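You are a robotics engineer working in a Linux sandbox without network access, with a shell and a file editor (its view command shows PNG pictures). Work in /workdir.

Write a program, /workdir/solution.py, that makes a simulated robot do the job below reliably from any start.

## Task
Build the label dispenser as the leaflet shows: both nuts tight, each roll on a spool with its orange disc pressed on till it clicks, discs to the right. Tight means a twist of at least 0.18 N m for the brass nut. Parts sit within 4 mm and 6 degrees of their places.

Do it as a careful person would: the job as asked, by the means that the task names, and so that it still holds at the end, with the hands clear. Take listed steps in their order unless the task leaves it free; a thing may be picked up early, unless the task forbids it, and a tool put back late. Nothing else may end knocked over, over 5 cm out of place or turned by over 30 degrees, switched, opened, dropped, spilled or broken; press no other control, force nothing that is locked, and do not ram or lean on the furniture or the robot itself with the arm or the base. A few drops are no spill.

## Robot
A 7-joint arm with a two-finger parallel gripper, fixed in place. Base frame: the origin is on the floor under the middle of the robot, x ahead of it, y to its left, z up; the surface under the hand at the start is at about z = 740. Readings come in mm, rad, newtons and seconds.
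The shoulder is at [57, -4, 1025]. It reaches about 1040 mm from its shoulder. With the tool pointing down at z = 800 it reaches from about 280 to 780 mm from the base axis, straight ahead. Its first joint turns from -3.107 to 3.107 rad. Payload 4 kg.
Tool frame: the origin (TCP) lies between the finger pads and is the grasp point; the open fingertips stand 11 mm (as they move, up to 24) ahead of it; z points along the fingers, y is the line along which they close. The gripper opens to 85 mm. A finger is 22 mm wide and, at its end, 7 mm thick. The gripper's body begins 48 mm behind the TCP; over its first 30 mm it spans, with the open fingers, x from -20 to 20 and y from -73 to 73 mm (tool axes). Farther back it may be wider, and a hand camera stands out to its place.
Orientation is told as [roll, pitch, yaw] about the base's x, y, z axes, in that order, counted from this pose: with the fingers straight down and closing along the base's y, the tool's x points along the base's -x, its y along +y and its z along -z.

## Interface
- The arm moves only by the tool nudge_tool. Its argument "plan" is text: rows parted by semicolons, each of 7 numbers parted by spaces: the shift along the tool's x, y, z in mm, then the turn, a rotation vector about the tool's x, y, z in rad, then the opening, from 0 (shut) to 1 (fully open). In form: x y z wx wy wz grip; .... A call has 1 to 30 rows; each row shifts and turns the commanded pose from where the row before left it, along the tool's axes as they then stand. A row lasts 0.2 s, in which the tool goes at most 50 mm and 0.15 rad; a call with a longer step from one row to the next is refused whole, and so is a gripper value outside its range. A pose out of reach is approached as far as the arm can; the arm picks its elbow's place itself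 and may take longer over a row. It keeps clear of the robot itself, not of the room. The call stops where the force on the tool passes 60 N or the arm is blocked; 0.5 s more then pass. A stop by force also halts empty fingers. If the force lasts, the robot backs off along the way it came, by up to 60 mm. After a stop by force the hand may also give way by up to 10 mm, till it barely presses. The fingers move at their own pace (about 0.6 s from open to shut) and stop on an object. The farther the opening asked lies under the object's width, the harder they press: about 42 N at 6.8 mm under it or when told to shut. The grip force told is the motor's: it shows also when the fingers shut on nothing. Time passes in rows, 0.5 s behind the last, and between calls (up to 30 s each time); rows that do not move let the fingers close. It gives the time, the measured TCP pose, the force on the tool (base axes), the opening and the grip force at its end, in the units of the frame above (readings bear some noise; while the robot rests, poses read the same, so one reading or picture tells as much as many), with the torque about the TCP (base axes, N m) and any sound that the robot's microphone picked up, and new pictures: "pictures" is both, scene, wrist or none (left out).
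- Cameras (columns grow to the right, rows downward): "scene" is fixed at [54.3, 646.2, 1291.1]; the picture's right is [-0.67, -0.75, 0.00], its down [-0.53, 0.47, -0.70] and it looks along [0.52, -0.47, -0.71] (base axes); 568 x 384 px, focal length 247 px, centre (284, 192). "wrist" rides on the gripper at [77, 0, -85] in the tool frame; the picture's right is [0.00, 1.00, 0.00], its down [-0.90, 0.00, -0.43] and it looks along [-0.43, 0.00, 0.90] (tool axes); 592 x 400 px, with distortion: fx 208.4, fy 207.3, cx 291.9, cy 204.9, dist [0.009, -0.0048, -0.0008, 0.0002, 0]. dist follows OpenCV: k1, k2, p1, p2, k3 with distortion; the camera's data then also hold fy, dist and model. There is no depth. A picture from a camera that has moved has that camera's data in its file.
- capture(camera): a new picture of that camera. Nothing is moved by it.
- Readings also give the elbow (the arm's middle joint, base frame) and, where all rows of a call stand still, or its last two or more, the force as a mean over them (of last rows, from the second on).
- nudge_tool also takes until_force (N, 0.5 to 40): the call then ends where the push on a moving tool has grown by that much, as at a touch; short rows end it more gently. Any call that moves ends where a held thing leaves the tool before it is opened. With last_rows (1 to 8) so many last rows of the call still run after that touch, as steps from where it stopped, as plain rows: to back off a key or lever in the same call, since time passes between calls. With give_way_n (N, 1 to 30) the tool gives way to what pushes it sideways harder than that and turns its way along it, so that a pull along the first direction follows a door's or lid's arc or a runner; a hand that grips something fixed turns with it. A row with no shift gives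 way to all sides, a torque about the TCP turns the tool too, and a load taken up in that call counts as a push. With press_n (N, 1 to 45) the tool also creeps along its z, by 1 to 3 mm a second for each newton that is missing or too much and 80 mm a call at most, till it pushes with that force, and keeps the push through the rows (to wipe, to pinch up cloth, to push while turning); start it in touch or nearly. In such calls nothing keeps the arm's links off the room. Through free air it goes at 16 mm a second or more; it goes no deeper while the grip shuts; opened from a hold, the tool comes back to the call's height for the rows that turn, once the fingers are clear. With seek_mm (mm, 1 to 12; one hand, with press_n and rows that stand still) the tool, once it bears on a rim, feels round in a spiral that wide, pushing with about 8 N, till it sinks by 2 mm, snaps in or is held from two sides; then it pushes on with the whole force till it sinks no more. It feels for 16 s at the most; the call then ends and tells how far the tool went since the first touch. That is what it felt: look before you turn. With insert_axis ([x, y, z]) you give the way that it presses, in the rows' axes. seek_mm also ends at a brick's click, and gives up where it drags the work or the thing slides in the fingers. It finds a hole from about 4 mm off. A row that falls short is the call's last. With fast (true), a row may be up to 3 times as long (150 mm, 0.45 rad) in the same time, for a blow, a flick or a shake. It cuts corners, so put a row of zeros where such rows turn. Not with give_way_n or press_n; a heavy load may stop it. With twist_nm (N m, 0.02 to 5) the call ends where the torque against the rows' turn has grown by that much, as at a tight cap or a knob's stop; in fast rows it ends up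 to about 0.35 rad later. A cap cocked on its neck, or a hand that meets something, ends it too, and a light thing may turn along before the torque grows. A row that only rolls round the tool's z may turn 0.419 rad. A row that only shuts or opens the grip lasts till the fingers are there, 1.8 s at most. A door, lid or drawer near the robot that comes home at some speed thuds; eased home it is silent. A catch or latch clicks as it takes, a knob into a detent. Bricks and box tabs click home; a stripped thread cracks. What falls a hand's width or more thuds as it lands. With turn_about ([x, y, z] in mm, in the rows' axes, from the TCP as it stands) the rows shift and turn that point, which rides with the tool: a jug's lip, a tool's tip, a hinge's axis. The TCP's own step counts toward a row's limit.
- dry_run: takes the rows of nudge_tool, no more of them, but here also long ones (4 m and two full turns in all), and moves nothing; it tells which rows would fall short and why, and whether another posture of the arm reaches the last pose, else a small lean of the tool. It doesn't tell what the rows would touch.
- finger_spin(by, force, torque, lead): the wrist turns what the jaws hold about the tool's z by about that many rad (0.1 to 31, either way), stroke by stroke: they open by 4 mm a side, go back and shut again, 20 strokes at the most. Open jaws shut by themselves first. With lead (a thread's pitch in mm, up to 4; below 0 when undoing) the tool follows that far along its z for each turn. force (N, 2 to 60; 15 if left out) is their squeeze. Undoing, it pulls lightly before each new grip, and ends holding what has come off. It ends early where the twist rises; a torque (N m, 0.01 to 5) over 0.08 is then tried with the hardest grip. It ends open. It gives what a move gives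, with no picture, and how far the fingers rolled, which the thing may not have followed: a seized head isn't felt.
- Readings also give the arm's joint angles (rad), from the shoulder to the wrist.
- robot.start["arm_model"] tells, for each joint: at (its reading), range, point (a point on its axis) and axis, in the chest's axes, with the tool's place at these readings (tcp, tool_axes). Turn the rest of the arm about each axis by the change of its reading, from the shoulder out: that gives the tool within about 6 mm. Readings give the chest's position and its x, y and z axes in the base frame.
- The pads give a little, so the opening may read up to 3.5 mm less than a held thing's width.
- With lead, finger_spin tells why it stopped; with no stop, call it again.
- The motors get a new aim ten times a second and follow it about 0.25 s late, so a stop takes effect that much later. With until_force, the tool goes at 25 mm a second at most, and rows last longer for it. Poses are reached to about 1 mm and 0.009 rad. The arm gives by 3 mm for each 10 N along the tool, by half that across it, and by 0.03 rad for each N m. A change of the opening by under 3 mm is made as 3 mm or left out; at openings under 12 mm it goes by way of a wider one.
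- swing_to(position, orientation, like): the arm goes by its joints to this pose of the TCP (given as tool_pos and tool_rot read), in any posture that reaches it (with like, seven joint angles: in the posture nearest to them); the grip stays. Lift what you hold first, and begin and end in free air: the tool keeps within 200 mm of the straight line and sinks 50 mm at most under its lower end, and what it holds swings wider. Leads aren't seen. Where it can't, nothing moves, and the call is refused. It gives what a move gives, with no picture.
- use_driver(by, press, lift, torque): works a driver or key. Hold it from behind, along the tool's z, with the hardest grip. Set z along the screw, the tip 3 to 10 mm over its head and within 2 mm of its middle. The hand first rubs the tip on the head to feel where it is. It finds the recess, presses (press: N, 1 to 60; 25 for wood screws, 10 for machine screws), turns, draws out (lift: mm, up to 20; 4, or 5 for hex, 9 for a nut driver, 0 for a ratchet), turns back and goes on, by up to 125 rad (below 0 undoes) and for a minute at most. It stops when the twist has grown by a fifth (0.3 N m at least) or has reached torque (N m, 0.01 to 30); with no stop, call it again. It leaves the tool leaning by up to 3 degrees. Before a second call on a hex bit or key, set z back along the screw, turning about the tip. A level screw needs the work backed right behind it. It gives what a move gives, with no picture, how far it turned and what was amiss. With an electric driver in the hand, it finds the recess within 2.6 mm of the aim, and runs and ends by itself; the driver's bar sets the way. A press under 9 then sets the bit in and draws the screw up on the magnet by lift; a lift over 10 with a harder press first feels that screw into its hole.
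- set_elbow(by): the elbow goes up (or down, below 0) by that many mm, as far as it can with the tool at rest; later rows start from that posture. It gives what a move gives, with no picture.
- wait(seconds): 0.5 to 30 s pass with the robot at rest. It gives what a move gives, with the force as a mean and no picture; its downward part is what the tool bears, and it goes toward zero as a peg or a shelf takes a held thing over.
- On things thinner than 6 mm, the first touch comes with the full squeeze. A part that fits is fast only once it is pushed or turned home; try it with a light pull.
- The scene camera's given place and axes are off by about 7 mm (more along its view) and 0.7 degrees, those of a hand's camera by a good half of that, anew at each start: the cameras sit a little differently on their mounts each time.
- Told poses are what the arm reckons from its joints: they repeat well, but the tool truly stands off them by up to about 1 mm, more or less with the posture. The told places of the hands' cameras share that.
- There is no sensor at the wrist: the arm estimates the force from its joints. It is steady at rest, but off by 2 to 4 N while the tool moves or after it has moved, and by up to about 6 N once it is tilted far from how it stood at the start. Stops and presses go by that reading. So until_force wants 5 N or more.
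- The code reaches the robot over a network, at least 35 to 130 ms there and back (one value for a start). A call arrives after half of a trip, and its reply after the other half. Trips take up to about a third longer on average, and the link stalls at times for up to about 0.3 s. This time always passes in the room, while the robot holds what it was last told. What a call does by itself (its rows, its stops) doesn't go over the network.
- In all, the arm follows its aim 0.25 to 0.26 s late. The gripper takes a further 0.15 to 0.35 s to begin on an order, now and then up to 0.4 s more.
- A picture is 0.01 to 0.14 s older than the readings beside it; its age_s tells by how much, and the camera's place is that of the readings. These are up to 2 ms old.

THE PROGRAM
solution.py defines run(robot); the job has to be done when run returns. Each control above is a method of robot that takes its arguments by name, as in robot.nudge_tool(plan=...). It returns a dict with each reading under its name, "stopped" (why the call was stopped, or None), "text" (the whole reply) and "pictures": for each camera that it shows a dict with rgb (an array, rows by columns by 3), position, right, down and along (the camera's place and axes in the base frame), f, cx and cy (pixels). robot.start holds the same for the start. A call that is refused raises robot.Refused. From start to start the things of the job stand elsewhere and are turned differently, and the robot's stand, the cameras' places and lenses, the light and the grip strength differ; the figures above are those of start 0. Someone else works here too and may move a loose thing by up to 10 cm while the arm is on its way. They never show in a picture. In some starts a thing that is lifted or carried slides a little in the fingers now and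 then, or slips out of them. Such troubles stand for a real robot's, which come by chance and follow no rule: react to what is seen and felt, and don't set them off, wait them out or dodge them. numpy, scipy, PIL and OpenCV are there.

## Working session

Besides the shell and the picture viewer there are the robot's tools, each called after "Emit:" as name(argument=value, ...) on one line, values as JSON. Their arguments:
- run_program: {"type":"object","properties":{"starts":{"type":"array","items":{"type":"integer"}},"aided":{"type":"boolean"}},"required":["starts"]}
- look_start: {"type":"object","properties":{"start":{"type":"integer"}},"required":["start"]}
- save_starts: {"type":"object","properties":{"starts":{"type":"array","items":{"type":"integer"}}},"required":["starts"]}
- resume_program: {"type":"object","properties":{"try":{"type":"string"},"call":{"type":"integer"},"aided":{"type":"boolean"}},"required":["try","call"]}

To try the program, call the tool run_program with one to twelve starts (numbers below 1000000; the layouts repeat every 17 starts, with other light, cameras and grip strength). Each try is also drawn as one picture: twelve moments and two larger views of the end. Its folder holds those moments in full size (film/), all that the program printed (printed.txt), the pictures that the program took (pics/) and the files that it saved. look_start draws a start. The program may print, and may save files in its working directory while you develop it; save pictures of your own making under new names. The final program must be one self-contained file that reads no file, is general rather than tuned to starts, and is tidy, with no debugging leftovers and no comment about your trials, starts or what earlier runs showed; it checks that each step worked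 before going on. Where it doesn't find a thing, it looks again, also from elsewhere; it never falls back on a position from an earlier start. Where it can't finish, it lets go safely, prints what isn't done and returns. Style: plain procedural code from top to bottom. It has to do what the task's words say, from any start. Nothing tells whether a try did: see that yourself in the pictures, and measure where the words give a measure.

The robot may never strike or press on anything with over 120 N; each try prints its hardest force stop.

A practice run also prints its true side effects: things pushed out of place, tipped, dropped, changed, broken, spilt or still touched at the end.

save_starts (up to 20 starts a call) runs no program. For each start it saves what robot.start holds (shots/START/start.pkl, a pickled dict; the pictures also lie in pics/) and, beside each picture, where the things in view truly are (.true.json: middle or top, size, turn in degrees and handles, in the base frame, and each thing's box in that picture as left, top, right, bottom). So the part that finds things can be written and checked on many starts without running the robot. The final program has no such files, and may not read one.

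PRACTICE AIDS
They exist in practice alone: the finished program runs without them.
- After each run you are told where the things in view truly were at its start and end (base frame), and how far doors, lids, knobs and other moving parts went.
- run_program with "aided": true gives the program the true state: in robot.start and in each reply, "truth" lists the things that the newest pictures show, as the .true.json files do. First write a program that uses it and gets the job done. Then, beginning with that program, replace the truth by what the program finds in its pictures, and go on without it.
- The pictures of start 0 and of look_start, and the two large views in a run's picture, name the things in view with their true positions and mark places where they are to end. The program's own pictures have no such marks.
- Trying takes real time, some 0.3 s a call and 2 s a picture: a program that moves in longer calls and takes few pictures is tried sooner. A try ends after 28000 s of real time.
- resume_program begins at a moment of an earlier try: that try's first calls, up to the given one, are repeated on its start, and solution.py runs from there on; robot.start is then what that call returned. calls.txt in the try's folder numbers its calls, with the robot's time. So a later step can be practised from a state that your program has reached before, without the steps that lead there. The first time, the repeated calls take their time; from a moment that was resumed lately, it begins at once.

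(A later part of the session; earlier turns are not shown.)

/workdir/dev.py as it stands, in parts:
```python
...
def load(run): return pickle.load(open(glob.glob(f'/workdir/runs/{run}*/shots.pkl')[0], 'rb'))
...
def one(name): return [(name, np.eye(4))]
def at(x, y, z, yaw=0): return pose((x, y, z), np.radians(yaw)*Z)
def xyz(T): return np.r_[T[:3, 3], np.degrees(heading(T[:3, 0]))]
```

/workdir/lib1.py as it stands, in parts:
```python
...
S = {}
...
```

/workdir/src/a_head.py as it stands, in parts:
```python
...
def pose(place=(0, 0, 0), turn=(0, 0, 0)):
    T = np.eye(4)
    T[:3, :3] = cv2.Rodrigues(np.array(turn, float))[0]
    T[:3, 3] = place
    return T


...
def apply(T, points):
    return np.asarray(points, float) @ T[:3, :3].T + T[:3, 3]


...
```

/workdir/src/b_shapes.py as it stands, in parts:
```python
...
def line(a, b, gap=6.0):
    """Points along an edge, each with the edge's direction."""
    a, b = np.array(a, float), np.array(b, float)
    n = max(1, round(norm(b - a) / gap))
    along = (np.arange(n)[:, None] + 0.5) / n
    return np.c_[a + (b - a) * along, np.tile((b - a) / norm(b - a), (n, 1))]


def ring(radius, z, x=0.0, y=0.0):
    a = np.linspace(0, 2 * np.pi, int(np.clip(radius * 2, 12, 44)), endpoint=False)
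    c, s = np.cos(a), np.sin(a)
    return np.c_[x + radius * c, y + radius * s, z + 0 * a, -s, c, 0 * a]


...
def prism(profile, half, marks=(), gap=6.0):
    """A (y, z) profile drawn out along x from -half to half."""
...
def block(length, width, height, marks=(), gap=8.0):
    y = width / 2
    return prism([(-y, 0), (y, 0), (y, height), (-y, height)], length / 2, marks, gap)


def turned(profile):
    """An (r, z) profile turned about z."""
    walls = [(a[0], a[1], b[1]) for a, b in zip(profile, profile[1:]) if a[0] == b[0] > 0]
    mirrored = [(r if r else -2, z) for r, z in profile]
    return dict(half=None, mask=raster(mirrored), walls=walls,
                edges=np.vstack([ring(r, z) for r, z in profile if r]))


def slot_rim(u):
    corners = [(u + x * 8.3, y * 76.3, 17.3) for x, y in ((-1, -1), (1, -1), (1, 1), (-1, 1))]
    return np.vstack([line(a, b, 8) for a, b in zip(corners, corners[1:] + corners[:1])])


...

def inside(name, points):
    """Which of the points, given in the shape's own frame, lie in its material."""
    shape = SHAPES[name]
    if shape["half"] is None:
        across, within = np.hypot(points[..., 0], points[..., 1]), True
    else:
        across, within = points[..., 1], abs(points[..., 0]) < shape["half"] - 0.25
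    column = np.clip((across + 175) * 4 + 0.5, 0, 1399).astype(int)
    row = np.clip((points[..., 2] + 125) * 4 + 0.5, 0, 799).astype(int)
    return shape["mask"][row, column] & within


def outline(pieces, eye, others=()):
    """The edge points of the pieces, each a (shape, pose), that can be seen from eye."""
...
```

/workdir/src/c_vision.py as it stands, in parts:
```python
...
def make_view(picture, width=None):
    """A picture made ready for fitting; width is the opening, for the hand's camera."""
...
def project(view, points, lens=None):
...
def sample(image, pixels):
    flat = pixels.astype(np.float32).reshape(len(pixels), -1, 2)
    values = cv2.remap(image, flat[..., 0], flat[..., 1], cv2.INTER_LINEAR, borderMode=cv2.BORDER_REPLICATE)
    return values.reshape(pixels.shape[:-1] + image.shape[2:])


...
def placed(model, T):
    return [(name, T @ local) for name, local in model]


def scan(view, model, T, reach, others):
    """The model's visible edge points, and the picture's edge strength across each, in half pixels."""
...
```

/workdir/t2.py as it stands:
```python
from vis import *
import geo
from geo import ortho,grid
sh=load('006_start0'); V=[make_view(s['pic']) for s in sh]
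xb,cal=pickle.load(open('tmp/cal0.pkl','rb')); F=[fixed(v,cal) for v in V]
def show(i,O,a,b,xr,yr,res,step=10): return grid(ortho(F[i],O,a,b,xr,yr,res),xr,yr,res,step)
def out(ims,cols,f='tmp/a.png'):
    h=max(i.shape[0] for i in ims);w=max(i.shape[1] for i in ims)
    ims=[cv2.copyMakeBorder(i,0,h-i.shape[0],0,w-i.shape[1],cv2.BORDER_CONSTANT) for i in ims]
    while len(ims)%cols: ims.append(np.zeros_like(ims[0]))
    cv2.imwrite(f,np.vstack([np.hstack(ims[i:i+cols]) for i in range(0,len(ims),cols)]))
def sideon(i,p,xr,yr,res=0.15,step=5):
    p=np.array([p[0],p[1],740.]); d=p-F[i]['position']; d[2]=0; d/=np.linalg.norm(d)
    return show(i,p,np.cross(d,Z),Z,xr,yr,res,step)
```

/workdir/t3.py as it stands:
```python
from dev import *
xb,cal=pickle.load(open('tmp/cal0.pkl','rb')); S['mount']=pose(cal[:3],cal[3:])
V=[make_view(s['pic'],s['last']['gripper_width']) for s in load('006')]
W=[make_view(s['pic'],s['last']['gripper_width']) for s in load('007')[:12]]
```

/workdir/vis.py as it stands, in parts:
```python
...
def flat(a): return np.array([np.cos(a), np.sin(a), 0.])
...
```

View /workdir/tmp/a.png

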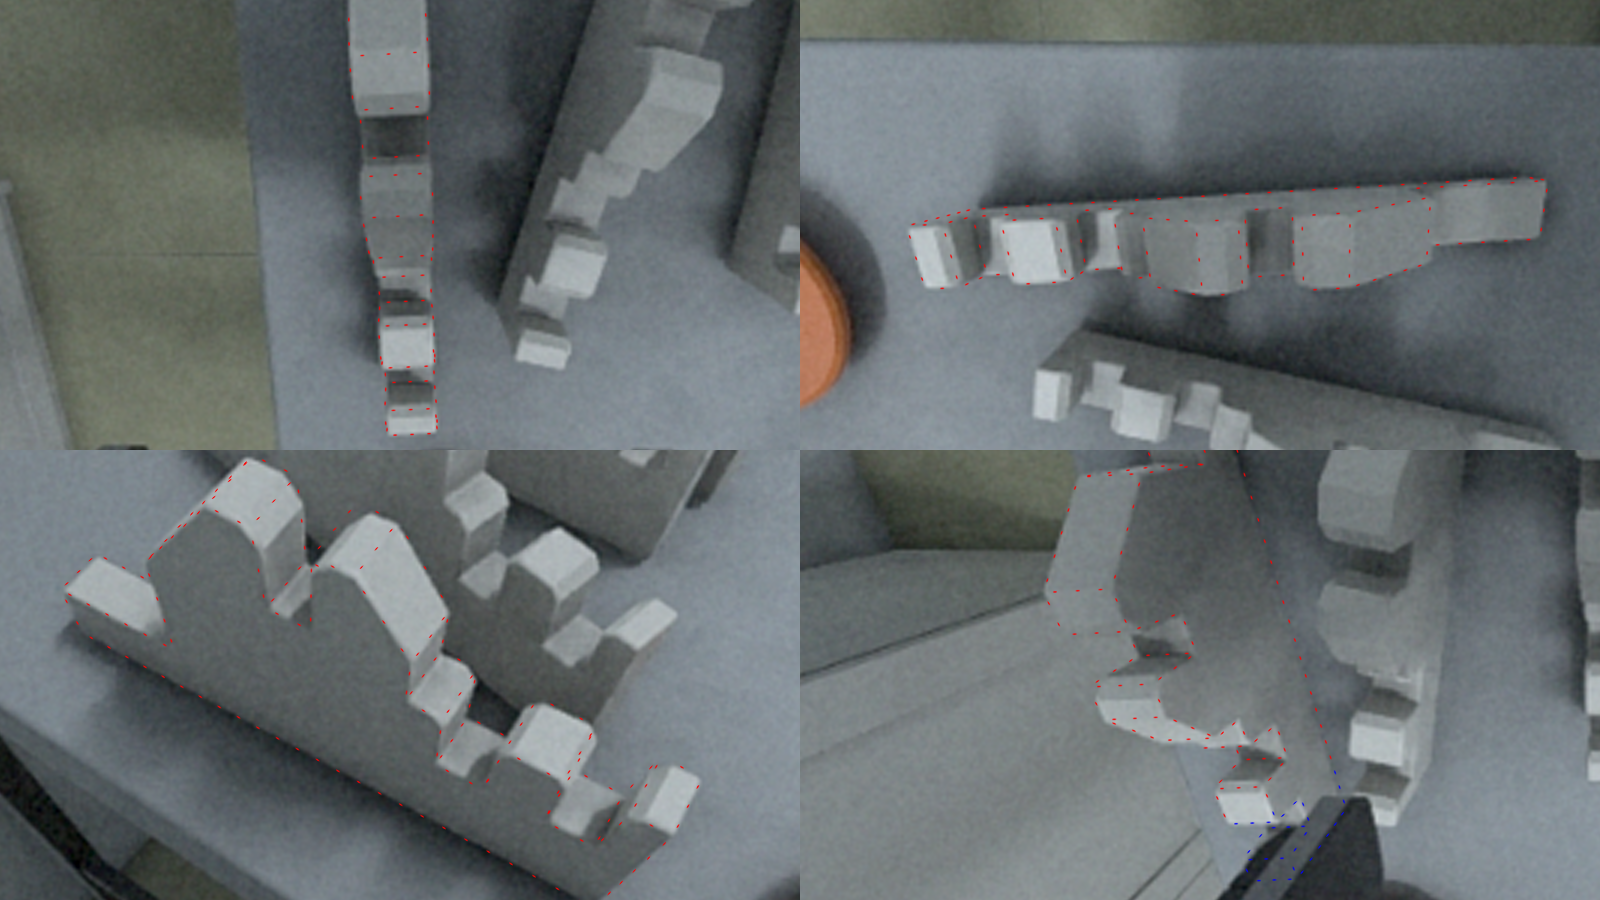

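```bash
cd /workdir && cat >> dev.py <<'EOF'
def tune(name, make, P, cases, steps=(0.8, 0.4, 0.2, 0.1), spread=(1, 1, 0, 0, 0, 0)):
    """cases: [views, T, others]"""
    P = dict(P)
    def score(P):
        SHAPES[name] = make(**P); tot = 0; n = 0
        for views, T, others in cases:
            for v in views:
                s = scan(v, one(name), T, 3, others)
                if s: tot += (s['strength']*np.exp(-0.5*(s['offset']/0.6)**2)).max(1).sum(); n += len(s['at'])
        return tot/n
    for st in steps:
        SHAPES[name] = make(**P)
        for c in cases: c[1], q = fit(c[0], one(name), c[1], spread, others=c[2], reach=4)
        best = score(P)
        for rep in range(2):
            for k in P:
                for d in (st, -st):
                    while True:
                        Q = dict(P); Q[k] = round(Q[k] + d, 2); s = score(Q)
                        if s > best: best, P = s, Q
                        else: break
    SHAPES[name] = make(**P); print(name, round(best, 3), P, [xyz(c[1]) for c in cases]); return P
EOF
python3 - <<'EOF'
from t3 import *
pl=[at(187,608.7,740,-41.3),at(239,585,740,-57),at(288,559.5,740,-45.1),at(312,528,740,-52)]
def mk(tail,v1,z1,v2,c0,w0,f0,ch,v3,v4,z4,h,c1,c2,w1,f1):
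    def notch(c,w,f,top): return [(c+w+ch,top),(c+w,top-ch),(c+w,f),(c-w,f),(c-w,top-ch),(c-w-ch,top)]
    return prism([(-75,0),(75,0),(75,tail),(v1,tail),(v1,z1),(v2,58)]+notch(c0,w0,f0,58)+[(v3,58),(v4,z4),(v4,h)]+notch(c1,w1,f1,h)+notch(c2,w1,f1,h)+[(-75,h)],7.,gap=4)
cases=[[[V[i] for i in (19,20,21,22,23,24,25)]+[W[4]],pl[k],[('plate',p) for j,p in enumerate(pl) if j!=k]] for k in (0,1,2)]
tune('plate',mk,dict(tail=14,v1=40,z1=38,v2=20,c0=5,w0=5,f0=42,ch=2.5,v3=-9,v4=-21,z4=46,h=36,c1=-35.5,c2=-60.5,w1=5.6,f1=22),cases,spread=(1,1,0,0,0,.01))
cases=[[[V[i] for i in (7,9,10,11,31)]+W[:3],at(*p,747),[]] for p in ((510,150),(576,210),(643,270))]
tune('spool',lambda a,b,R,r,c,p,t:turned([(0,0),(4,0),(4,a),(R,a),(R,b),(r,b),(r,c),(p,c),(p,t),(0,66)]),dict(a=7,b=10.5,R=29,r=12.2,c=40,p=4,t=65),cases)
cases=[[[V[i] for i in (9,10,11)]+W[:2],at(*p,740),[]] for p in ((540,46),(709,153),(649,35))]
tune('roll',lambda r,R,h:turned([(r,0),(R,0),(R,h),(r,h)]),dict(r=13,R=26,h=40),cases)
cases=[[[V[i] for i in (9,12,17,18,19,24,25,26)]+W[5:6],at(*p,740),[]] for p in ((105.7,494.5),(165,403.7),(462.4,5.9))][::2]
tune('disc',lambda r,R,a,h:turned([(r,0),(12,0),(12,a),(R,a),(R,h),(r,h)]),dict(r=4.3,R=29,a=12,h=16),cases)
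cases=[[[V[i] for i in (15,16,17,18,30)]+W[5:6],at(*p,740),[]] for p in ((204,301),(38,452))]
tune('nut',lambda r,R,a,h:turned([(r,a),(R,a),(R,h),(r,h)]),dict(r=4,R=14,a=1,h=14.5),cases)
cases=[[[V[i] for i in (0,1,2,3,4,7,8,9,10,17,18,30)],at(371,298,740,-36),[]]]
tune('bar',lambda L,w,h,r,u:block(L,w,h,[ring(r,h,x) for x in (-u,u)]),dict(L=304,w=20,h=12,r=5.2,u=137),cases,spread=(1,1,0,0,0,.01))
cases=[[[V[i] for i in (0,1,2,3,4,5,6,7,8,10,20,30,31)],at(469,404.9,740,-45.3),[]]]
tune('base',lambda L,w,h:block(L,w,h),dict(L=310,w=170,h=18),cases,spread=(1,1,0,0,0,.01)); B=cases[0][1]
for sg in (-1,1):
    T,q=fit([V[i] for i in (0,1,2,3,4,8,19,20,21,31)]+W[2:4],one('stud'),B@pose((sg*137,64,18)),(3,3,2,0,0,0)); print(xyz(inv(B)@T),q)
cases=[[[V[i] for i in (1,13,14,15,16,18,30)],at(306,181,757,41)@pose(turn=np.pi/2*X),[]]]
tune('rod',lambda R,r,a,b:turned([(0,-b),(R,-b),(R,-a),(r,-a),(r,a),(R,a),(R,b),(0,b)]),dict(R=8,r=5,a=114,b=119),cases,spread=(1,1,1,0,0,.01))
sp=[('spool',at(*p,747)) for p in ((510,150),(576,210),(643,270))]
cases=[[[V[i] for i in (0,1,2,3,4,7,9,10,11,31)]+W[1:3],at(576.3,210,740,42),sp]]
for L in (240,250): 
  for w in (44,50): tune('holder',lambda L,w,h:block(L,w,h),dict(L=L,w=w,h=14),cases,steps=(1.6,.8,.4),spread=(1,1,0,0,0,.01))
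EOF
```

```text
plate 0.514 {'tail': 13.3, 'v1': 40.9, 'z1': 36.9, 'v2': 20.8, 'c0': 4.8, 'w0': 4.8, 'f0': 41.8, 'ch': 2.5, 'v3': -9.1, 'v4': -21.4, 'z4': 45.4, 'h': 35.6, 'c1': -35.5, 'c2': -61.6, 'w1': 5.5, 'f1': 21.5} [array([186.94, 608.61, 740.  , -41.3 ]), array([239.28, 585.13, 740.  , -57.4 ]), array([288.41, 559.68, 740.  , -44.97])]
spool 0.469 {'a': 8.9, 'b': 11.7, 'R': 29, 'r': 12.2, 'c': 40.3, 'p': 3.9, 't': 65.1} [array([509.19, 150.03, 747.  ,   0.  ]), array([576.36, 210.38, 747.  ,   0.  ]), array([641.55, 270.05, 747.  ,   0.  ])]
roll 0.505 {'r': 12.6, 'R': 25.8, 'h': 40} [array([540.09,  45.95, 740.  ,   0.  ]), array([707.46, 153.31, 740.  ,   0.  ]), array([649.08,  35.01, 740.  ,   0.  ])]
disc 0.518 {'r': 3.9, 'R': 29, 'a': 12.4, 'h': 15.8} [array([105.55, 494.66, 740.  ,   0.  ]), array([462.3 ,   6.02, 740.  ,   0.  ])]
nut 0.508 {'r': 3.7, 'R': 14, 'a': 5.5, 'h': 14.8} [array([203.45, 301.17, 740.  ,   0.  ]), array([ 37.81, 451.46, 740.  ,   0.  ])]
bar 0.613 {'L': 303.7, 'w': 19.8, 'h': 11.9, 'r': 4.4, 'u': 136.9} [array([370.96, 298.19, 740.  , -36.18])]
base 0.527 {'L': 309.2, 'w': 169.6, 'h': 18.1} [array([468.98, 404.86, 740.  , -45.27])]
[-135.76   63.69   19.92   -0.  ] 0.6952380952380952
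[137.3  64.1  18.2  -0. ] 0.5698324022346368
rod 0.603 {'R': 7.6, 'r': 4.9, 'a': 114.1, 'b': 118.4} [array([305.9 , 180.55, 757.18,  40.95])]
holder 0.178 {'L': 241.2, 'w': 44, 'h': 13.2} [array([575.05, 209.35, 740.  ,  42.06])]
holder 0.493 {'L': 240.4, 'w': 49.6, 'h': 13.6} [array([571.88, 212.62, 740.  ,  42.19])]
holder 0.455 {'L': 249.6, 'w': 43.2, 'h': 13.2} [array([568.71, 213.85, 740.  ,  42.14])]
holder 0.457 {'L': 250, 'w': 49.2, 'h': 13.2} [array([570.77, 211.66, 740.  ,  42.14])]
```

```bash
cd /workdir && python3 - <<'EOF'
from t2 import *
a=np.radians(42.1); u=flat(a); v=flat(a+np.pi/2)
ims=[show(i,[576.2,210.2,754],u,v,(-150,150),(-45,45),0.35,10) for i in (3,10,0,9)]
a=np.radians(-49); u=flat(a); v=flat(a+np.pi/2)
ims+=[show(i,[322.5,195.5,757],u,v,(-150,150),(-50,50),0.35,10) for i in (1,18)]
out(ims,2)
EOF
```

```text
(no output)
```

View /workdir/tmp/a.png

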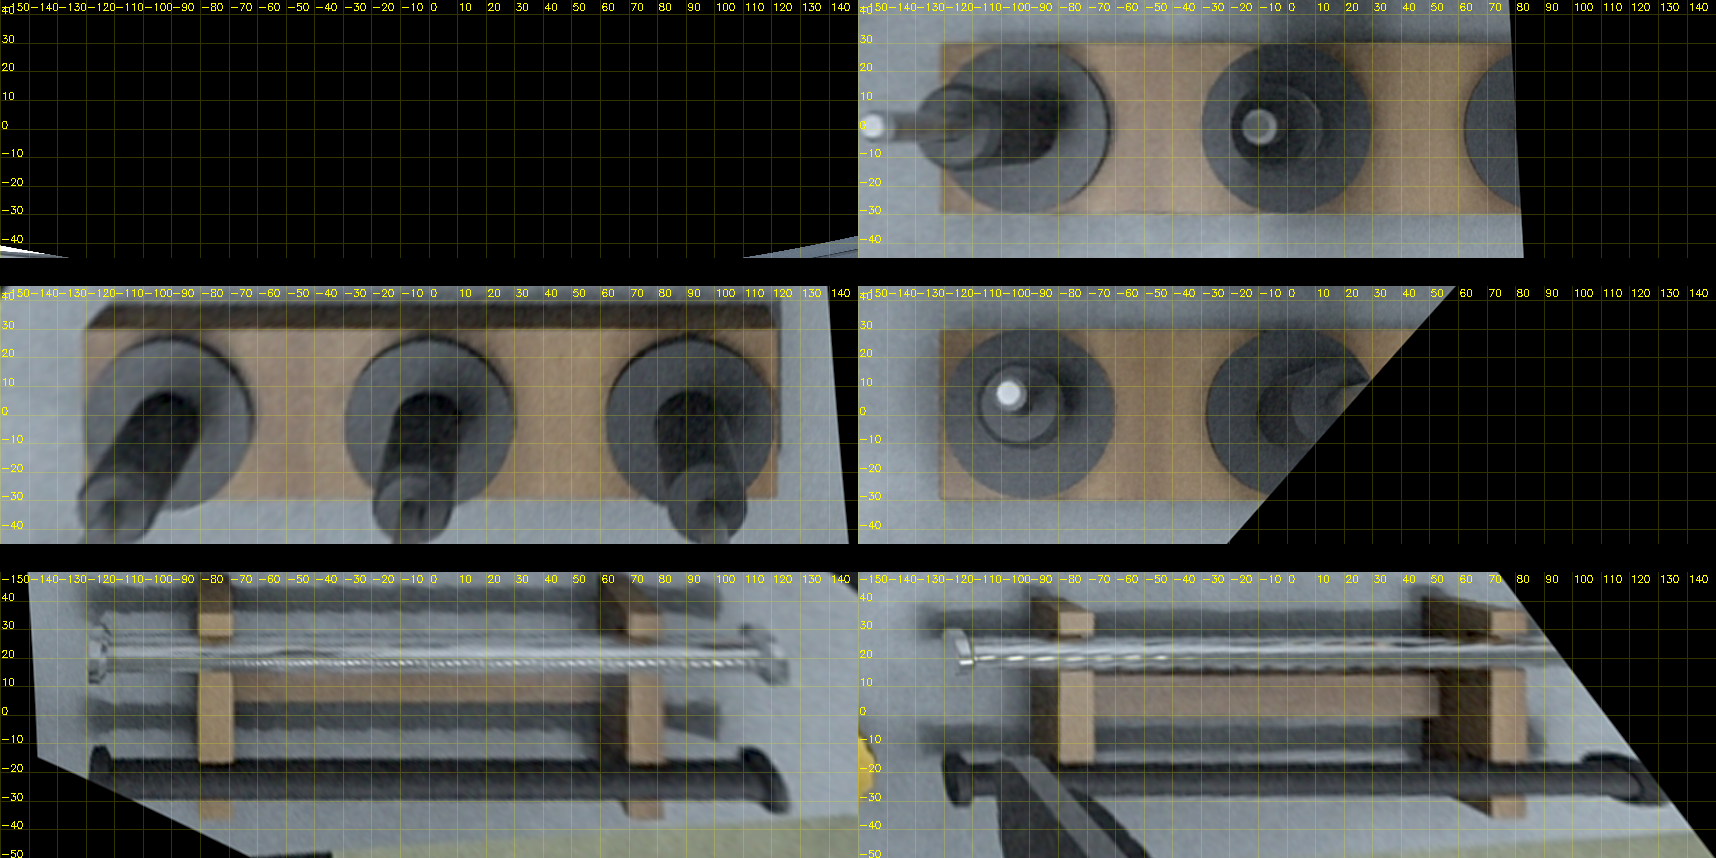

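```bash
cd /workdir && python3 - <<'EOF'
s=open('src/b_shapes.py').read()
a=s.index('def slot_rim'); b=s.index('def inside')
s=s[:a]+'''def notch(middle, half, floor, top):
    return [(middle + half + 2.5, top), (middle + half, top - 2.5), (middle + half, floor),
            (middle - half, floor), (middle - half, top - 2.5), (middle - half - 2.5, top)]


def slot_rim(u):
    rim = [(u + x * 8.3, y * 76.3, 18) for x, y in ((-1, -1), (1, -1), (1, 1), (-1, 1))]
    return np.vstack([line(a, b, 8) for a, b in zip(rim, rim[1:] + rim[:1])])


# The base's frame: x to the right, y to the back (the studs' side), z up from the table.
SLOTS = (-103.5, -34.5, 34.5, 103.5)
STUD_X, STUD_Y = 137.0, 64.0
PIN_NOTCH, RUBBER_NOTCH, STEEL_NOTCH = 5.0, -35.5, -61.5
HOLES = (-90.0, 0.0, 90.0)
SHAPES = {
    "base": block(310, 170, 18),
    "slots": dict(block(1, 1, 1), edges=np.vstack([slot_rim(x) for x in SLOTS])),
    "stud": turned([(0, 18), (4, 18), (4, 44), (0, 45)]),
    "plate": prism([(-75, 0), (75, 0), (75, 13.5), (41, 13.5), (41, 37), (21, 58), *notch(PIN_NOTCH, 4.8, 42, 58),
                    (-9, 58), (-21.4, 45.5), (-21.4, 35.8), *notch(RUBBER_NOTCH, 5.6, 21.7, 35.8),
                    *notch(STEEL_NOTCH, 5.6, 21.7, 35.8), (-75, 35.8)], 7.0),
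    "bar": block(304, 20, 12, [ring(4.8, 12, x) for x in (-STUD_X, STUD_X)]),
    "nut": turned([(3.8, 0), (9, 0), (9, 4), (14, 4), (14, 15), (3.8, 15)]),
    "rod": turned([(0, -119), (7.8, -119), (7.8, -114), (5, -114), (5, 114), (7.8, 114), (7.8, 119), (0, 119)]),
    "rest": block(12, 70, 17, gap=5),
    "holder": block(242, 60, 15),
    "spool": turned([(0, 0), (4, 0), (4, 8), (29, 8), (29, 11.5), (12.2, 11.5), (12.2, 40.2), (4, 40.2), (4, 65), (0, 66)]),
    "roll": turned([(12.8, 0), (25.8, 0), (25.8, 40), (12.8, 40)]),
    "disc": turned([(4.1, 0), (12, 0), (12, 12), (29, 12), (29, 16), (4.1, 16)]),
}


'''+s[b:]
open('src/b_shapes.py','w').write(s)
EOF
cat > src/d_search.py <<'EOF'
# ---------------------------------------------------------------- searching a picture for a part

def single(name):
    return [(name, np.eye(4))]


BASE = [("base", np.eye(4)), ("slots", np.eye(4))] + [("stud", pose((x, STUD_Y, 0))) for x in (-STUD_X, STUD_X)]
ROD = [("rod", pose(turn=np.pi / 2 * Y))]

# Colours as ranges of (red less green, red and green less blue, brightness less the picture's median), in logs.
GREY = ((-0.2, 0.15), (-0.25, 0.25), (-0.6, 1.6))
BLACK = ((-0.25, 0.2), (-0.35, 0.25), (-3.0, -0.25))
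WOOD = ((0.1, 0.55), (0.15, 0.8), (-1.0, 0.8))

# Per kind: its model, its colour, and the angle after which it looks the same again (0: round).
KINDS = {
    "base": (BASE, ((-0.4, 0.0), (-0.6, -0.1), (-1.2, 0.2)), 2 * np.pi),
    "plate": (single("plate"), GREY, 2 * np.pi),
    "bar": (single("bar"), GREY, np.pi),
    "nut": (single("nut"), ((-0.05, 0.4), (0.4, 2.5), (-1.2, 1.2)), 0),
    "rubber rod": (ROD, BLACK, np.pi),
    "steel rod": (ROD, GREY, np.pi),
    "holder": (single("holder"), WOOD, np.pi),
    "spool": (single("spool"), BLACK, 0),
    "red roll": (single("roll"), ((0.45, 2.0), (0.15, 0.95), (-1.2, 0.8)), 0),
    "yellow roll": (single("roll"), ((-0.1, 0.4), (0.6, 2.5), (-1.0, 0.8)), 0),
    "blue roll": (single("roll"), ((-1.6, -0.3), (-1.6, -0.5), (-1.0, 0.8)), 0),
    "disc": (single("disc"), ((0.25, 1.2), (0.3, 2.0), (-0.8, 1.0)), 0),
}


def likeness(view, colour):
    """Per pixel, how well the picture has the colour, from 0 to 1."""
    if colour not in view:
        red, green, blue = np.moveaxis(cv2.GaussianBlur(view["log"], (0, 0), 0.8), 2, 0)
        bright = (red + green + blue) / 3
        parts = (red - green, (red + green) / 2 - blue, bright - np.median(bright[view["free"] > 0]))
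        view[colour] = view["free"].copy()
        for value, (low, high) in zip(parts, colour):
            view[colour] *= np.clip(1 + np.minimum(value - low, high - value) / 0.12, 0, 1)
    return view[colour]


def top_points(pieces):
    """Points spread over the faces of the pieces that look upward, away from the rims."""
    edges = np.vstack([apply(T, SHAPES[name]["edges"][:, :3]) for name, T in pieces])
    low, high = edges.min(0), edges.max(0)
    step = max(2.0, np.prod(high[:2] - low[:2]) ** 0.5 / 40)
    grid = np.stack(np.meshgrid(np.arange(low[0] - step, high[0] + 2 * step, step),
                                np.arange(low[1] - step, high[1] + 2 * step, step),
                                np.arange(high[2] - 0.6, low[2], -1.5)), -1)
    solid = np.any([inside(name, apply(inv(T), grid)) for name, T in pieces], 0)
    tops = np.take_along_axis(grid, solid.argmax(2)[:, :, None, None], 2)[:, :, 0]
    tops = tops[cv2.erode(solid.any(2).astype(np.uint8), np.ones((3, 3), np.uint8)) > 0]
    return tops[np.random.default_rng(0).permutation(len(tops))[:40]] + 0.6 * Z


def colour_share(views, kind, T):
    model, colour, _ = KINDS[kind]
    points = top_points(placed(model, T))
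    good = sum(sample(likeness(view, colour), project(view, points)).sum() for view in views)
    seen = sum(sample(view["free"], project(view, points)).sum() for view in views)
    return float(good / (seen + 1))


def search(view, kind, lying, middle, half, count, yaws=None):
    """The likeliest poses of a kind of part within half of middle. lying is its pose at the origin;
    it is tried at every place and yaw."""
    model, colour, period = KINDS[kind]
    cell = 2.0 if view["on_hand"] else 4.0
    if yaws is None:
        yaws = np.arange(0, period if abs(lying[2, 2]) > 0.99 else 2 * np.pi, 0.025 * cell) if period or lying[2, 2] < 0.99 else [0.0]
    edges = outline(placed(model, lying), (0, 0, 1300.0))
    edges = edges[np.random.default_rng(0).permutation(len(edges))[:110]]
    tops = top_points(placed(model, lying))[:20]
    margin = int(np.hypot(edges[:, 0], edges[:, 1]).max() / cell) + 2
    size = 2 * int(half / cell) + 1
    axis = (np.arange(size + 2 * margin) - margin - size // 2) * cell
    x, y = np.meshgrid(middle[0] + axis, middle[1] + axis)
    layers = {}
    for height in {round(z / 5) * 5 for z in np.r_[edges[:, 2], tops[:, 2]]}:
        pixels = project(view, np.stack([x, y, height + 0 * x], -1))
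        image = sample(view["log"], pixels)
        dx, dy = (cv2.Sobel(image, -1, *order, scale=1 / 8) for order in ((1, 0), (0, 1)))
        a, b = (dx * dx - dy * dy).mean(2), (2 * dx * dy).mean(2)
        power = np.hypot(a, b) + 1e-9
        gain = sample(view["free"], pixels) / (power + 0.03 * np.sqrt(power) + 0.0003)
        layers[height] = (cv2.GaussianBlur(a * gain, (0, 0), 0.8), cv2.GaussianBlur(b * gain, (0, 0), 0.8),
                          sample(likeness(view, colour), pixels))

    def window(point, which):
        column, row = np.round(point[:2] / cell).astype(int) + margin
        return layers[round(point[2] / 5) * 5][which][row:row + size, column:column + size]

    best, best_yaw = np.zeros((size, size), np.float32), np.zeros((size, size))
    for yaw in yaws:
        spin = pose(turn=yaw * Z)
        score = np.zeros((size, size), np.float32)
        for point, twice in zip(apply(spin, edges[:, :3]), 2 * (np.arctan2(edges[:, 4], edges[:, 3]) + yaw)):
            cv2.scaleAdd(window(point, 0), -np.cos(twice), score, score)
            cv2.scaleAdd(window(point, 1), -np.sin(twice), score, score)
        score *= 0.15 + sum(window(point, 2) for point in apply(spin, tops)) / len(tops)
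        best_yaw[score > best] = yaw
        best = np.maximum(best, score)
    found = []
    while len(found) < count and best.max() > 0:
        row, column = np.unravel_index(best.argmax(), best.shape)
        found.append(pose((x[0, column + margin], y[row + margin, 0], 0), best_yaw[row, column] * Z) @ lying)
        cv2.circle(best, (int(column), int(row)), int(12 / cell), 0, -1)
    return found


EOF
cat >> dev.py <<'EOF'
import json, time
def truth(s): return json.load(open(f'/workdir/shots/{s % 17}/pics/000_scene.true.json'))['things']
EOF
python3 - <<'EOF'
from dev import *
S['mount']=np.eye(4)
for s in range(17):
    d=pickle.load(open(f'shots/{s}/start.pkl','rb')); v=make_view(d['pictures']['scene']); t=time.process_time()
    c=search(v,'base',pose(TABLE*Z),(400,100),800,3)
    R=[]
    for T in c:
        T,q=fit([v],BASE,T,(8,8,0,0,0,.06),reach=5); R.append((xyz(T)[[0,1,3]],round(q,2),round(colour_share([v],'base',T),2)))
    print(s,truth(s)[0]['centre'][:2],truth(s)[0]['yaw'],*R[0],'|',[r[1:] for r in R[1:]],round(time.process_time()-t,1))
EOF
```

```text
0 [469.0, 405.0] -45.0 [477.01 394.95 -45.6 ] 0.78 0.93 | [(0.58, 0.84), (0.39, 0.73)] 0.7
1 [517.0, 366.0] -46.0 [527.88 352.49 -46.08] 0.57 0.95 | [(0.48, 0.88), (0.52, 0.83)] 0.7
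2 [570.0, 412.0] -45.0 [570.84 403.86 -46.45] 0.86 0.98 | [(0.6, 0.96), (0.58, 0.96)] 0.7
3 [445.0, 470.0] -43.0 [464.72 466.6  137.65] 0.67 0.98 | [(0.53, 0.96), (0.74, 0.98)] 0.7
4 [473.0, 342.0] -44.0 [477.23 344.46 -45.21] 0.84 0.98 | [(0.58, 0.94), (0.49, 0.79)] 0.7
5 [522.0, 472.0] -39.0 [524.94 459.28 -39.06] 0.78 0.98 | [(0.55, 0.87), (0.78, 0.98)] 0.7
6 [381.0, 451.0] -43.0 [378.24 460.65 -43.43] 0.92 0.98 | [(0.69, 0.83), (0.86, 0.98)] 0.7
7 [550.0, 1.0] -88.0 [538.63  -2.94  91.83] 0.66 0.98 | [(0.62, 0.82), (0.71, 0.98)] 0.7
8 [462.0, 382.0] -46.0 [455.35 391.29 -46.24] 0.93 0.98 | [(0.68, 0.97), (0.6, 0.89)] 0.7
9 [520.0, 49.0] -92.0 [523.92  53.68 -92.62] 0.73 0.98 | [(0.57, 0.89), (0.63, 0.98)] 0.7
10 [483.0, 493.0] -51.0 [476.86 499.78 -50.18] 0.93 0.98 | [(0.71, 0.93), (0.6, 0.85)] 0.7
11 [562.0, 438.0] -43.0 [561.17 430.36 136.65] 0.76 0.98 | [(0.65, 0.84), (0.61, 0.84)] 0.7
12 [372.0, 505.0] -45.0 [380.31 522.58 -45.07] 0.8 0.97 | [(0.6, 0.88), (0.57, 0.77)] 0.7
13 [536.0, 460.0] -44.0 [533.55 453.62 -43.68] 0.88 0.98 | [(0.57, 0.88), (0.57, 0.94)] 0.7
14 [432.0, 426.0] -50.0 [431.46 417.41 -50.44] 0.77 0.98 | [(0.59, 0.81), (0.58, 0.85)] 0.7
15 [507.0, 422.0] -45.0 [504.31 414.34 -44.47] 0.9 0.98 | [(0.64, 0.9), (0.9, 0.98)] 0.7
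16 [413.0, 426.0] -45.0 [415.39 426.44 -44.49] 0.92 0.98 | [(0.67, 0.81), (0.92, 0.98)] 0.7
```

```bash
cd /workdir && ls -la . src runs tmp | head -100 && cat src/a_head.py src/b_shapes.py
```

```text
.:
total 88
drwxr-xr-x  8 agent agent 4096 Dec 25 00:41 .
drwxr-xr-x 22 root  root  4096 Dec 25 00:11 ..
-rw-r--r--  1 agent agent 3025 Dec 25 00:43 dev.py
-rw-r--r--  1 agent agent 1650 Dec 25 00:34 e1.py
-rw-r--r--  1 agent agent 2180 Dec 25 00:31 geo.py
-rw-r--r--  1 agent agent 3142 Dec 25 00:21 lib0.py
-rw-r--r--  1 agent agent 3975 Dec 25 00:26 lib1.py
-rw-r--r--  1 agent agent  915 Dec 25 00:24 mont.py
drwxr-xr-x  2 agent agent 4096 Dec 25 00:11 pics
drwxr-xr-x  8 agent agent 4096 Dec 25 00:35 runs
drwxr-xr-x 19 agent agent 4096 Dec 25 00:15 shots
-rw-r--r--  1 agent agent 5625 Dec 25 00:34 solution.py
drwxr-xr-x  2 agent agent 4096 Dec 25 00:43 src
drwxr-xr-x  3 agent agent 4096 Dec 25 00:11 start0
-rw-r--r--  1 agent agent 1444 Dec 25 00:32 t1.py
-rw-r--r--  1 agent agent  801 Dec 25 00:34 t2.py
-rw-r--r--  1 agent agent  247 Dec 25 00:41 t3.py
drwxr-xr-x  2 agent agent 4096 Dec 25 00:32 tmp
-rw-r--r--  1 agent agent  663 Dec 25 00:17 up.py
-rw-r--r--  1 agent agent 4540 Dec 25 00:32 vis.py

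runs:
total 32
drwxr-xr-x 8 agent agent 4096 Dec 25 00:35 .
drwxr-xr-x 8 agent agent 4096 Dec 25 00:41 ..
drwxr-xr-x 3 agent agent 4096 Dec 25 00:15 002_start1
drwxr-xr-x 4 agent agent 4096 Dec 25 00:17 003_start0
drwxr-xr-x 4 agent agent 4096 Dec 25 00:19 004_start0
drwxr-xr-x 4 agent agent 4096 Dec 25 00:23 005_start0
drwxr-xr-x 4 agent agent 4096 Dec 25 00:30 006_start0
drwxr-xr-x 4 agent agent 4096 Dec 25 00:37 007_start0

src:
total 36
drwxr-xr-x 2 agent agent 4096 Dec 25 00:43 .
drwxr-xr-x 8 agent agent 4096 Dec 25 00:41 ..
-rw-r--r-- 1 agent agent 1376 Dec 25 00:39 a_head.py
-rw-r--r-- 1 agent agent 5111 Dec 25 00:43 b_shapes.py
-rw-r--r-- 1 agent agent 8073 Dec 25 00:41 c_vision.py
-rw-r--r-- 1 agent agent 5838 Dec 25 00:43 d_search.py

tmp:
total 10464
drwxr-xr-x 2 agent agent    4096 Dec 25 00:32 .
drwxr-xr-x 8 agent agent    4096 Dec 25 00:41 ..
-rw-r--r-- 1 agent agent 1385299 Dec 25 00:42 a.png
-rw-r--r-- 1 agent agent 3123083 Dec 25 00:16 all0.png
-rw-r--r-- 1 agent agent 2617263 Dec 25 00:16 all1.png
-rw-r--r-- 1 agent agent 2388086 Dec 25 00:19 b.png
-rw-r--r-- 1 agent agent 1176525 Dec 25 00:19 c.png
-rw-r--r-- 1 agent agent     316 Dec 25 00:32 cal0.pkl
"""Builds the label dispenser: plates, locking bar, nuts, rods, then three loaded spools.

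Lengths are in mm, angles in rad, poses are 4 x 4 matrices in the robot's base frame.
Parts are found by laying their known outlines over the hand camera's pictures.
"""
import cv2
import numpy as np
from scipy.spatial.transform import Rotation

X, Y, Z = np.eye(3)
TABLE = 740.0
S = {}          # what is known during a run: the robot, its readings, the parts' poses


# ---------------------------------------------------------------- poses

def pose(place=(0, 0, 0), turn=(0, 0, 0)):
    T = np.eye(4)
    T[:3, :3] = cv2.Rodrigues(np.array(turn, float))[0]
    T[:3, 3] = place
    return T


def inv(T):
    return np.linalg.inv(T)


def apply(T, points):
    return np.asarray(points, float) @ T[:3, :3].T + T[:3, 3]


def turn_of(T):
    return Rotation.from_matrix(T[:3, :3]).as_rotvec()


def shifted(T, by):
    return pose(by) @ T


def norm(v):
    return float(np.linalg.norm(v))


def level(angle):
    return np.array([np.cos(angle), np.sin(angle), 0.0])


def heading(v):
    return float(np.arctan2(v[1], v[0]))


def wrap(angle):
    return (angle + np.pi) % (2 * np.pi) - np.pi


def between(a, b):
    """The shortest turn that takes direction a to direction b."""
    axis = np.cross(a, b)
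    return axis / max(norm(axis), 1e-9) * np.arctan2(norm(axis), a @ b)


# ---------------------------------------------------------------- the parts' shapes

def line(a, b, gap=6.0):
    """Points along an edge, each with the edge's direction."""
    a, b = np.array(a, float), np.array(b, float)
    n = max(1, round(norm(b - a) / gap))
    along = (np.arange(n)[:, None] + 0.5) / n
    return np.c_[a + (b - a) * along, np.tile((b - a) / norm(b - a), (n, 1))]


def ring(radius, z, x=0.0, y=0.0):
    a = np.linspace(0, 2 * np.pi, int(np.clip(radius * 2, 12, 44)), endpoint=False)
    c, s = np.cos(a), np.sin(a)
    return np.c_[x + radius * c, y + radius * s, z + 0 * a, -s, c, 0 * a]


def raster(profile):
    mask = np.zeros((800, 1400), np.uint8)
    cv2.fillPoly(mask, [np.int32(np.round((np.array(profile) + (175, 125)) * 4))], 1)
    return cv2.erode(mask, np.ones((3, 3), np.uint8)) > 0


def prism(profile, half, marks=(), gap=6.0):
    """A (y, z) profile drawn out along x from -half to half."""
    edges = list(marks)
    for a, b in zip(profile, profile[1:] + profile[:1]):
        edges += [line((x, *a), (x, *b), gap) for x in (-half, half)]
        edges.append(line((-half, *a), (half, *a), min(gap, half * 0.7)))
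    return dict(half=half, mask=raster(profile), edges=np.vstack(edges), walls=[])


def block(length, width, height, marks=(), gap=8.0):
    y = width / 2
    return prism([(-y, 0), (y, 0), (y, height), (-y, height)], length / 2, marks, gap)


def turned(profile):
    """An (r, z) profile turned about z."""
    walls = [(a[0], a[1], b[1]) for a, b in zip(profile, profile[1:]) if a[0] == b[0] > 0]
    mirrored = [(r if r else -2, z) for r, z in profile]
    return dict(half=None, mask=raster(mirrored), walls=walls,
                edges=np.vstack([ring(r, z) for r, z in profile if r]))


def notch(middle, half, floor, top):
    return [(middle + half + 2.5, top), (middle + half, top - 2.5), (middle + half, floor),
            (middle - half, floor), (middle - half, top - 2.5), (middle - half - 2.5, top)]


def slot_rim(u):
    rim = [(u + x * 8.3, y * 76.3, 18) for x, y in ((-1, -1), (1, -1), (1, 1), (-1, 1))]
    return np.vstack([line(a, b, 8) for a, b in zip(rim, rim[1:] + rim[:1])])


# The base's frame: x to the right, y to the back (the studs' side), z up from the table.
SLOTS = (-103.5, -34.5, 34.5, 103.5)
STUD_X, STUD_Y = 137.0, 64.0
PIN_NOTCH, RUBBER_NOTCH, STEEL_NOTCH = 5.0, -35.5, -61.5
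HOLES = (-90.0, 0.0, 90.0)
SHAPES = {
    "base": block(310, 170, 18),
    "slots": dict(block(1, 1, 1), edges=np.vstack([slot_rim(x) for x in SLOTS])),
    "stud": turned([(0, 18), (4, 18), (4, 44), (0, 45)]),
    "plate": prism([(-75, 0), (75, 0), (75, 13.5), (41, 13.5), (41, 37), (21, 58), *notch(PIN_NOTCH, 4.8, 42, 58),
                    (-9, 58), (-21.4, 45.5), (-21.4, 35.8), *notch(RUBBER_NOTCH, 5.6, 21.7, 35.8),
                    *notch(STEEL_NOTCH, 5.6, 21.7, 35.8), (-75, 35.8)], 7.0),
    "bar": block(304, 20, 12, [ring(4.8, 12, x) for x in (-STUD_X, STUD_X)]),
    "nut": turned([(3.8, 0), (9, 0), (9, 4), (14, 4), (14, 15), (3.8, 15)]),
    "rod": turned([(0, -119), (7.8, -119), (7.8, -114), (5, -114), (5, 114), (7.8, 114), (7.8, 119), (0, 119)]),
    "rest": block(12, 70, 17, gap=5),
    "holder": block(242, 60, 15),
    "spool": turned([(0, 0), (4, 0), (4, 8), (29, 8), (29, 11.5), (12.2, 11.5), (12.2, 40.2), (4, 40.2), (4, 65), (0, 66)]),
    "roll": turned([(12.8, 0), (25.8, 0), (25.8, 40), (12.8, 40)]),
    "disc": turned([(4.1, 0), (12, 0), (12, 12), (29, 12), (29, 16), (4.1, 16)]),
}


def inside(name, points):
    """Which of the points, given in the shape's own frame, lie in its material."""
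    shape = SHAPES[name]
    if shape["half"] is None:
        across, within = np.hypot(points[..., 0], points[..., 1]), True
    else:
        across, within = points[..., 1], abs(points[..., 0]) < shape["half"] - 0.25
    column = np.clip((across + 175) * 4 + 0.5, 0, 1399).astype(int)
    row = np.clip((points[..., 2] + 125) * 4 + 0.5, 0, 799).astype(int)
    return shape["mask"][row, column] & within


def outline(pieces, eye, others=()):
    """The edge points of the pieces, each a (shape, pose), that can be seen from eye."""
    found = []
    for name, T in pieces:
        edges = [SHAPES[name]["edges"]]
        local = apply(inv(T), eye)
        for radius, low, high in SHAPES[name]["walls"]:
            if norm(local[:2]) > 1.2 * radius:
                for side in (-1, 1):
                    rim = radius * level(heading(local) + side * np.arccos(radius / norm(local[:2])))
                    edges.append(line(rim + low * Z, rim + high * Z, 3 + abs(high - low) / 60))
        edges = np.vstack(edges)
        found.append(np.c_[apply(T, edges[:, :3]), edges[:, 3:] @ T[:3, :3].T])
    found = np.vstack(found)
    toward = eye - found[:, :3]
    toward /= np.linalg.norm(toward, axis=1, keepdims=True)
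    rays = found[:, None, :3] + toward[:, None] * (0.8 + np.arange(30.0) ** 1.4)[:, None]
    hidden = abs((toward * found[:, 3:]).sum(1)) > 0.93
    for name, T in [*pieces, *others]:
        hidden |= inside(name, apply(inv(T), rays)).any(1)
    return found[~hidden]
```

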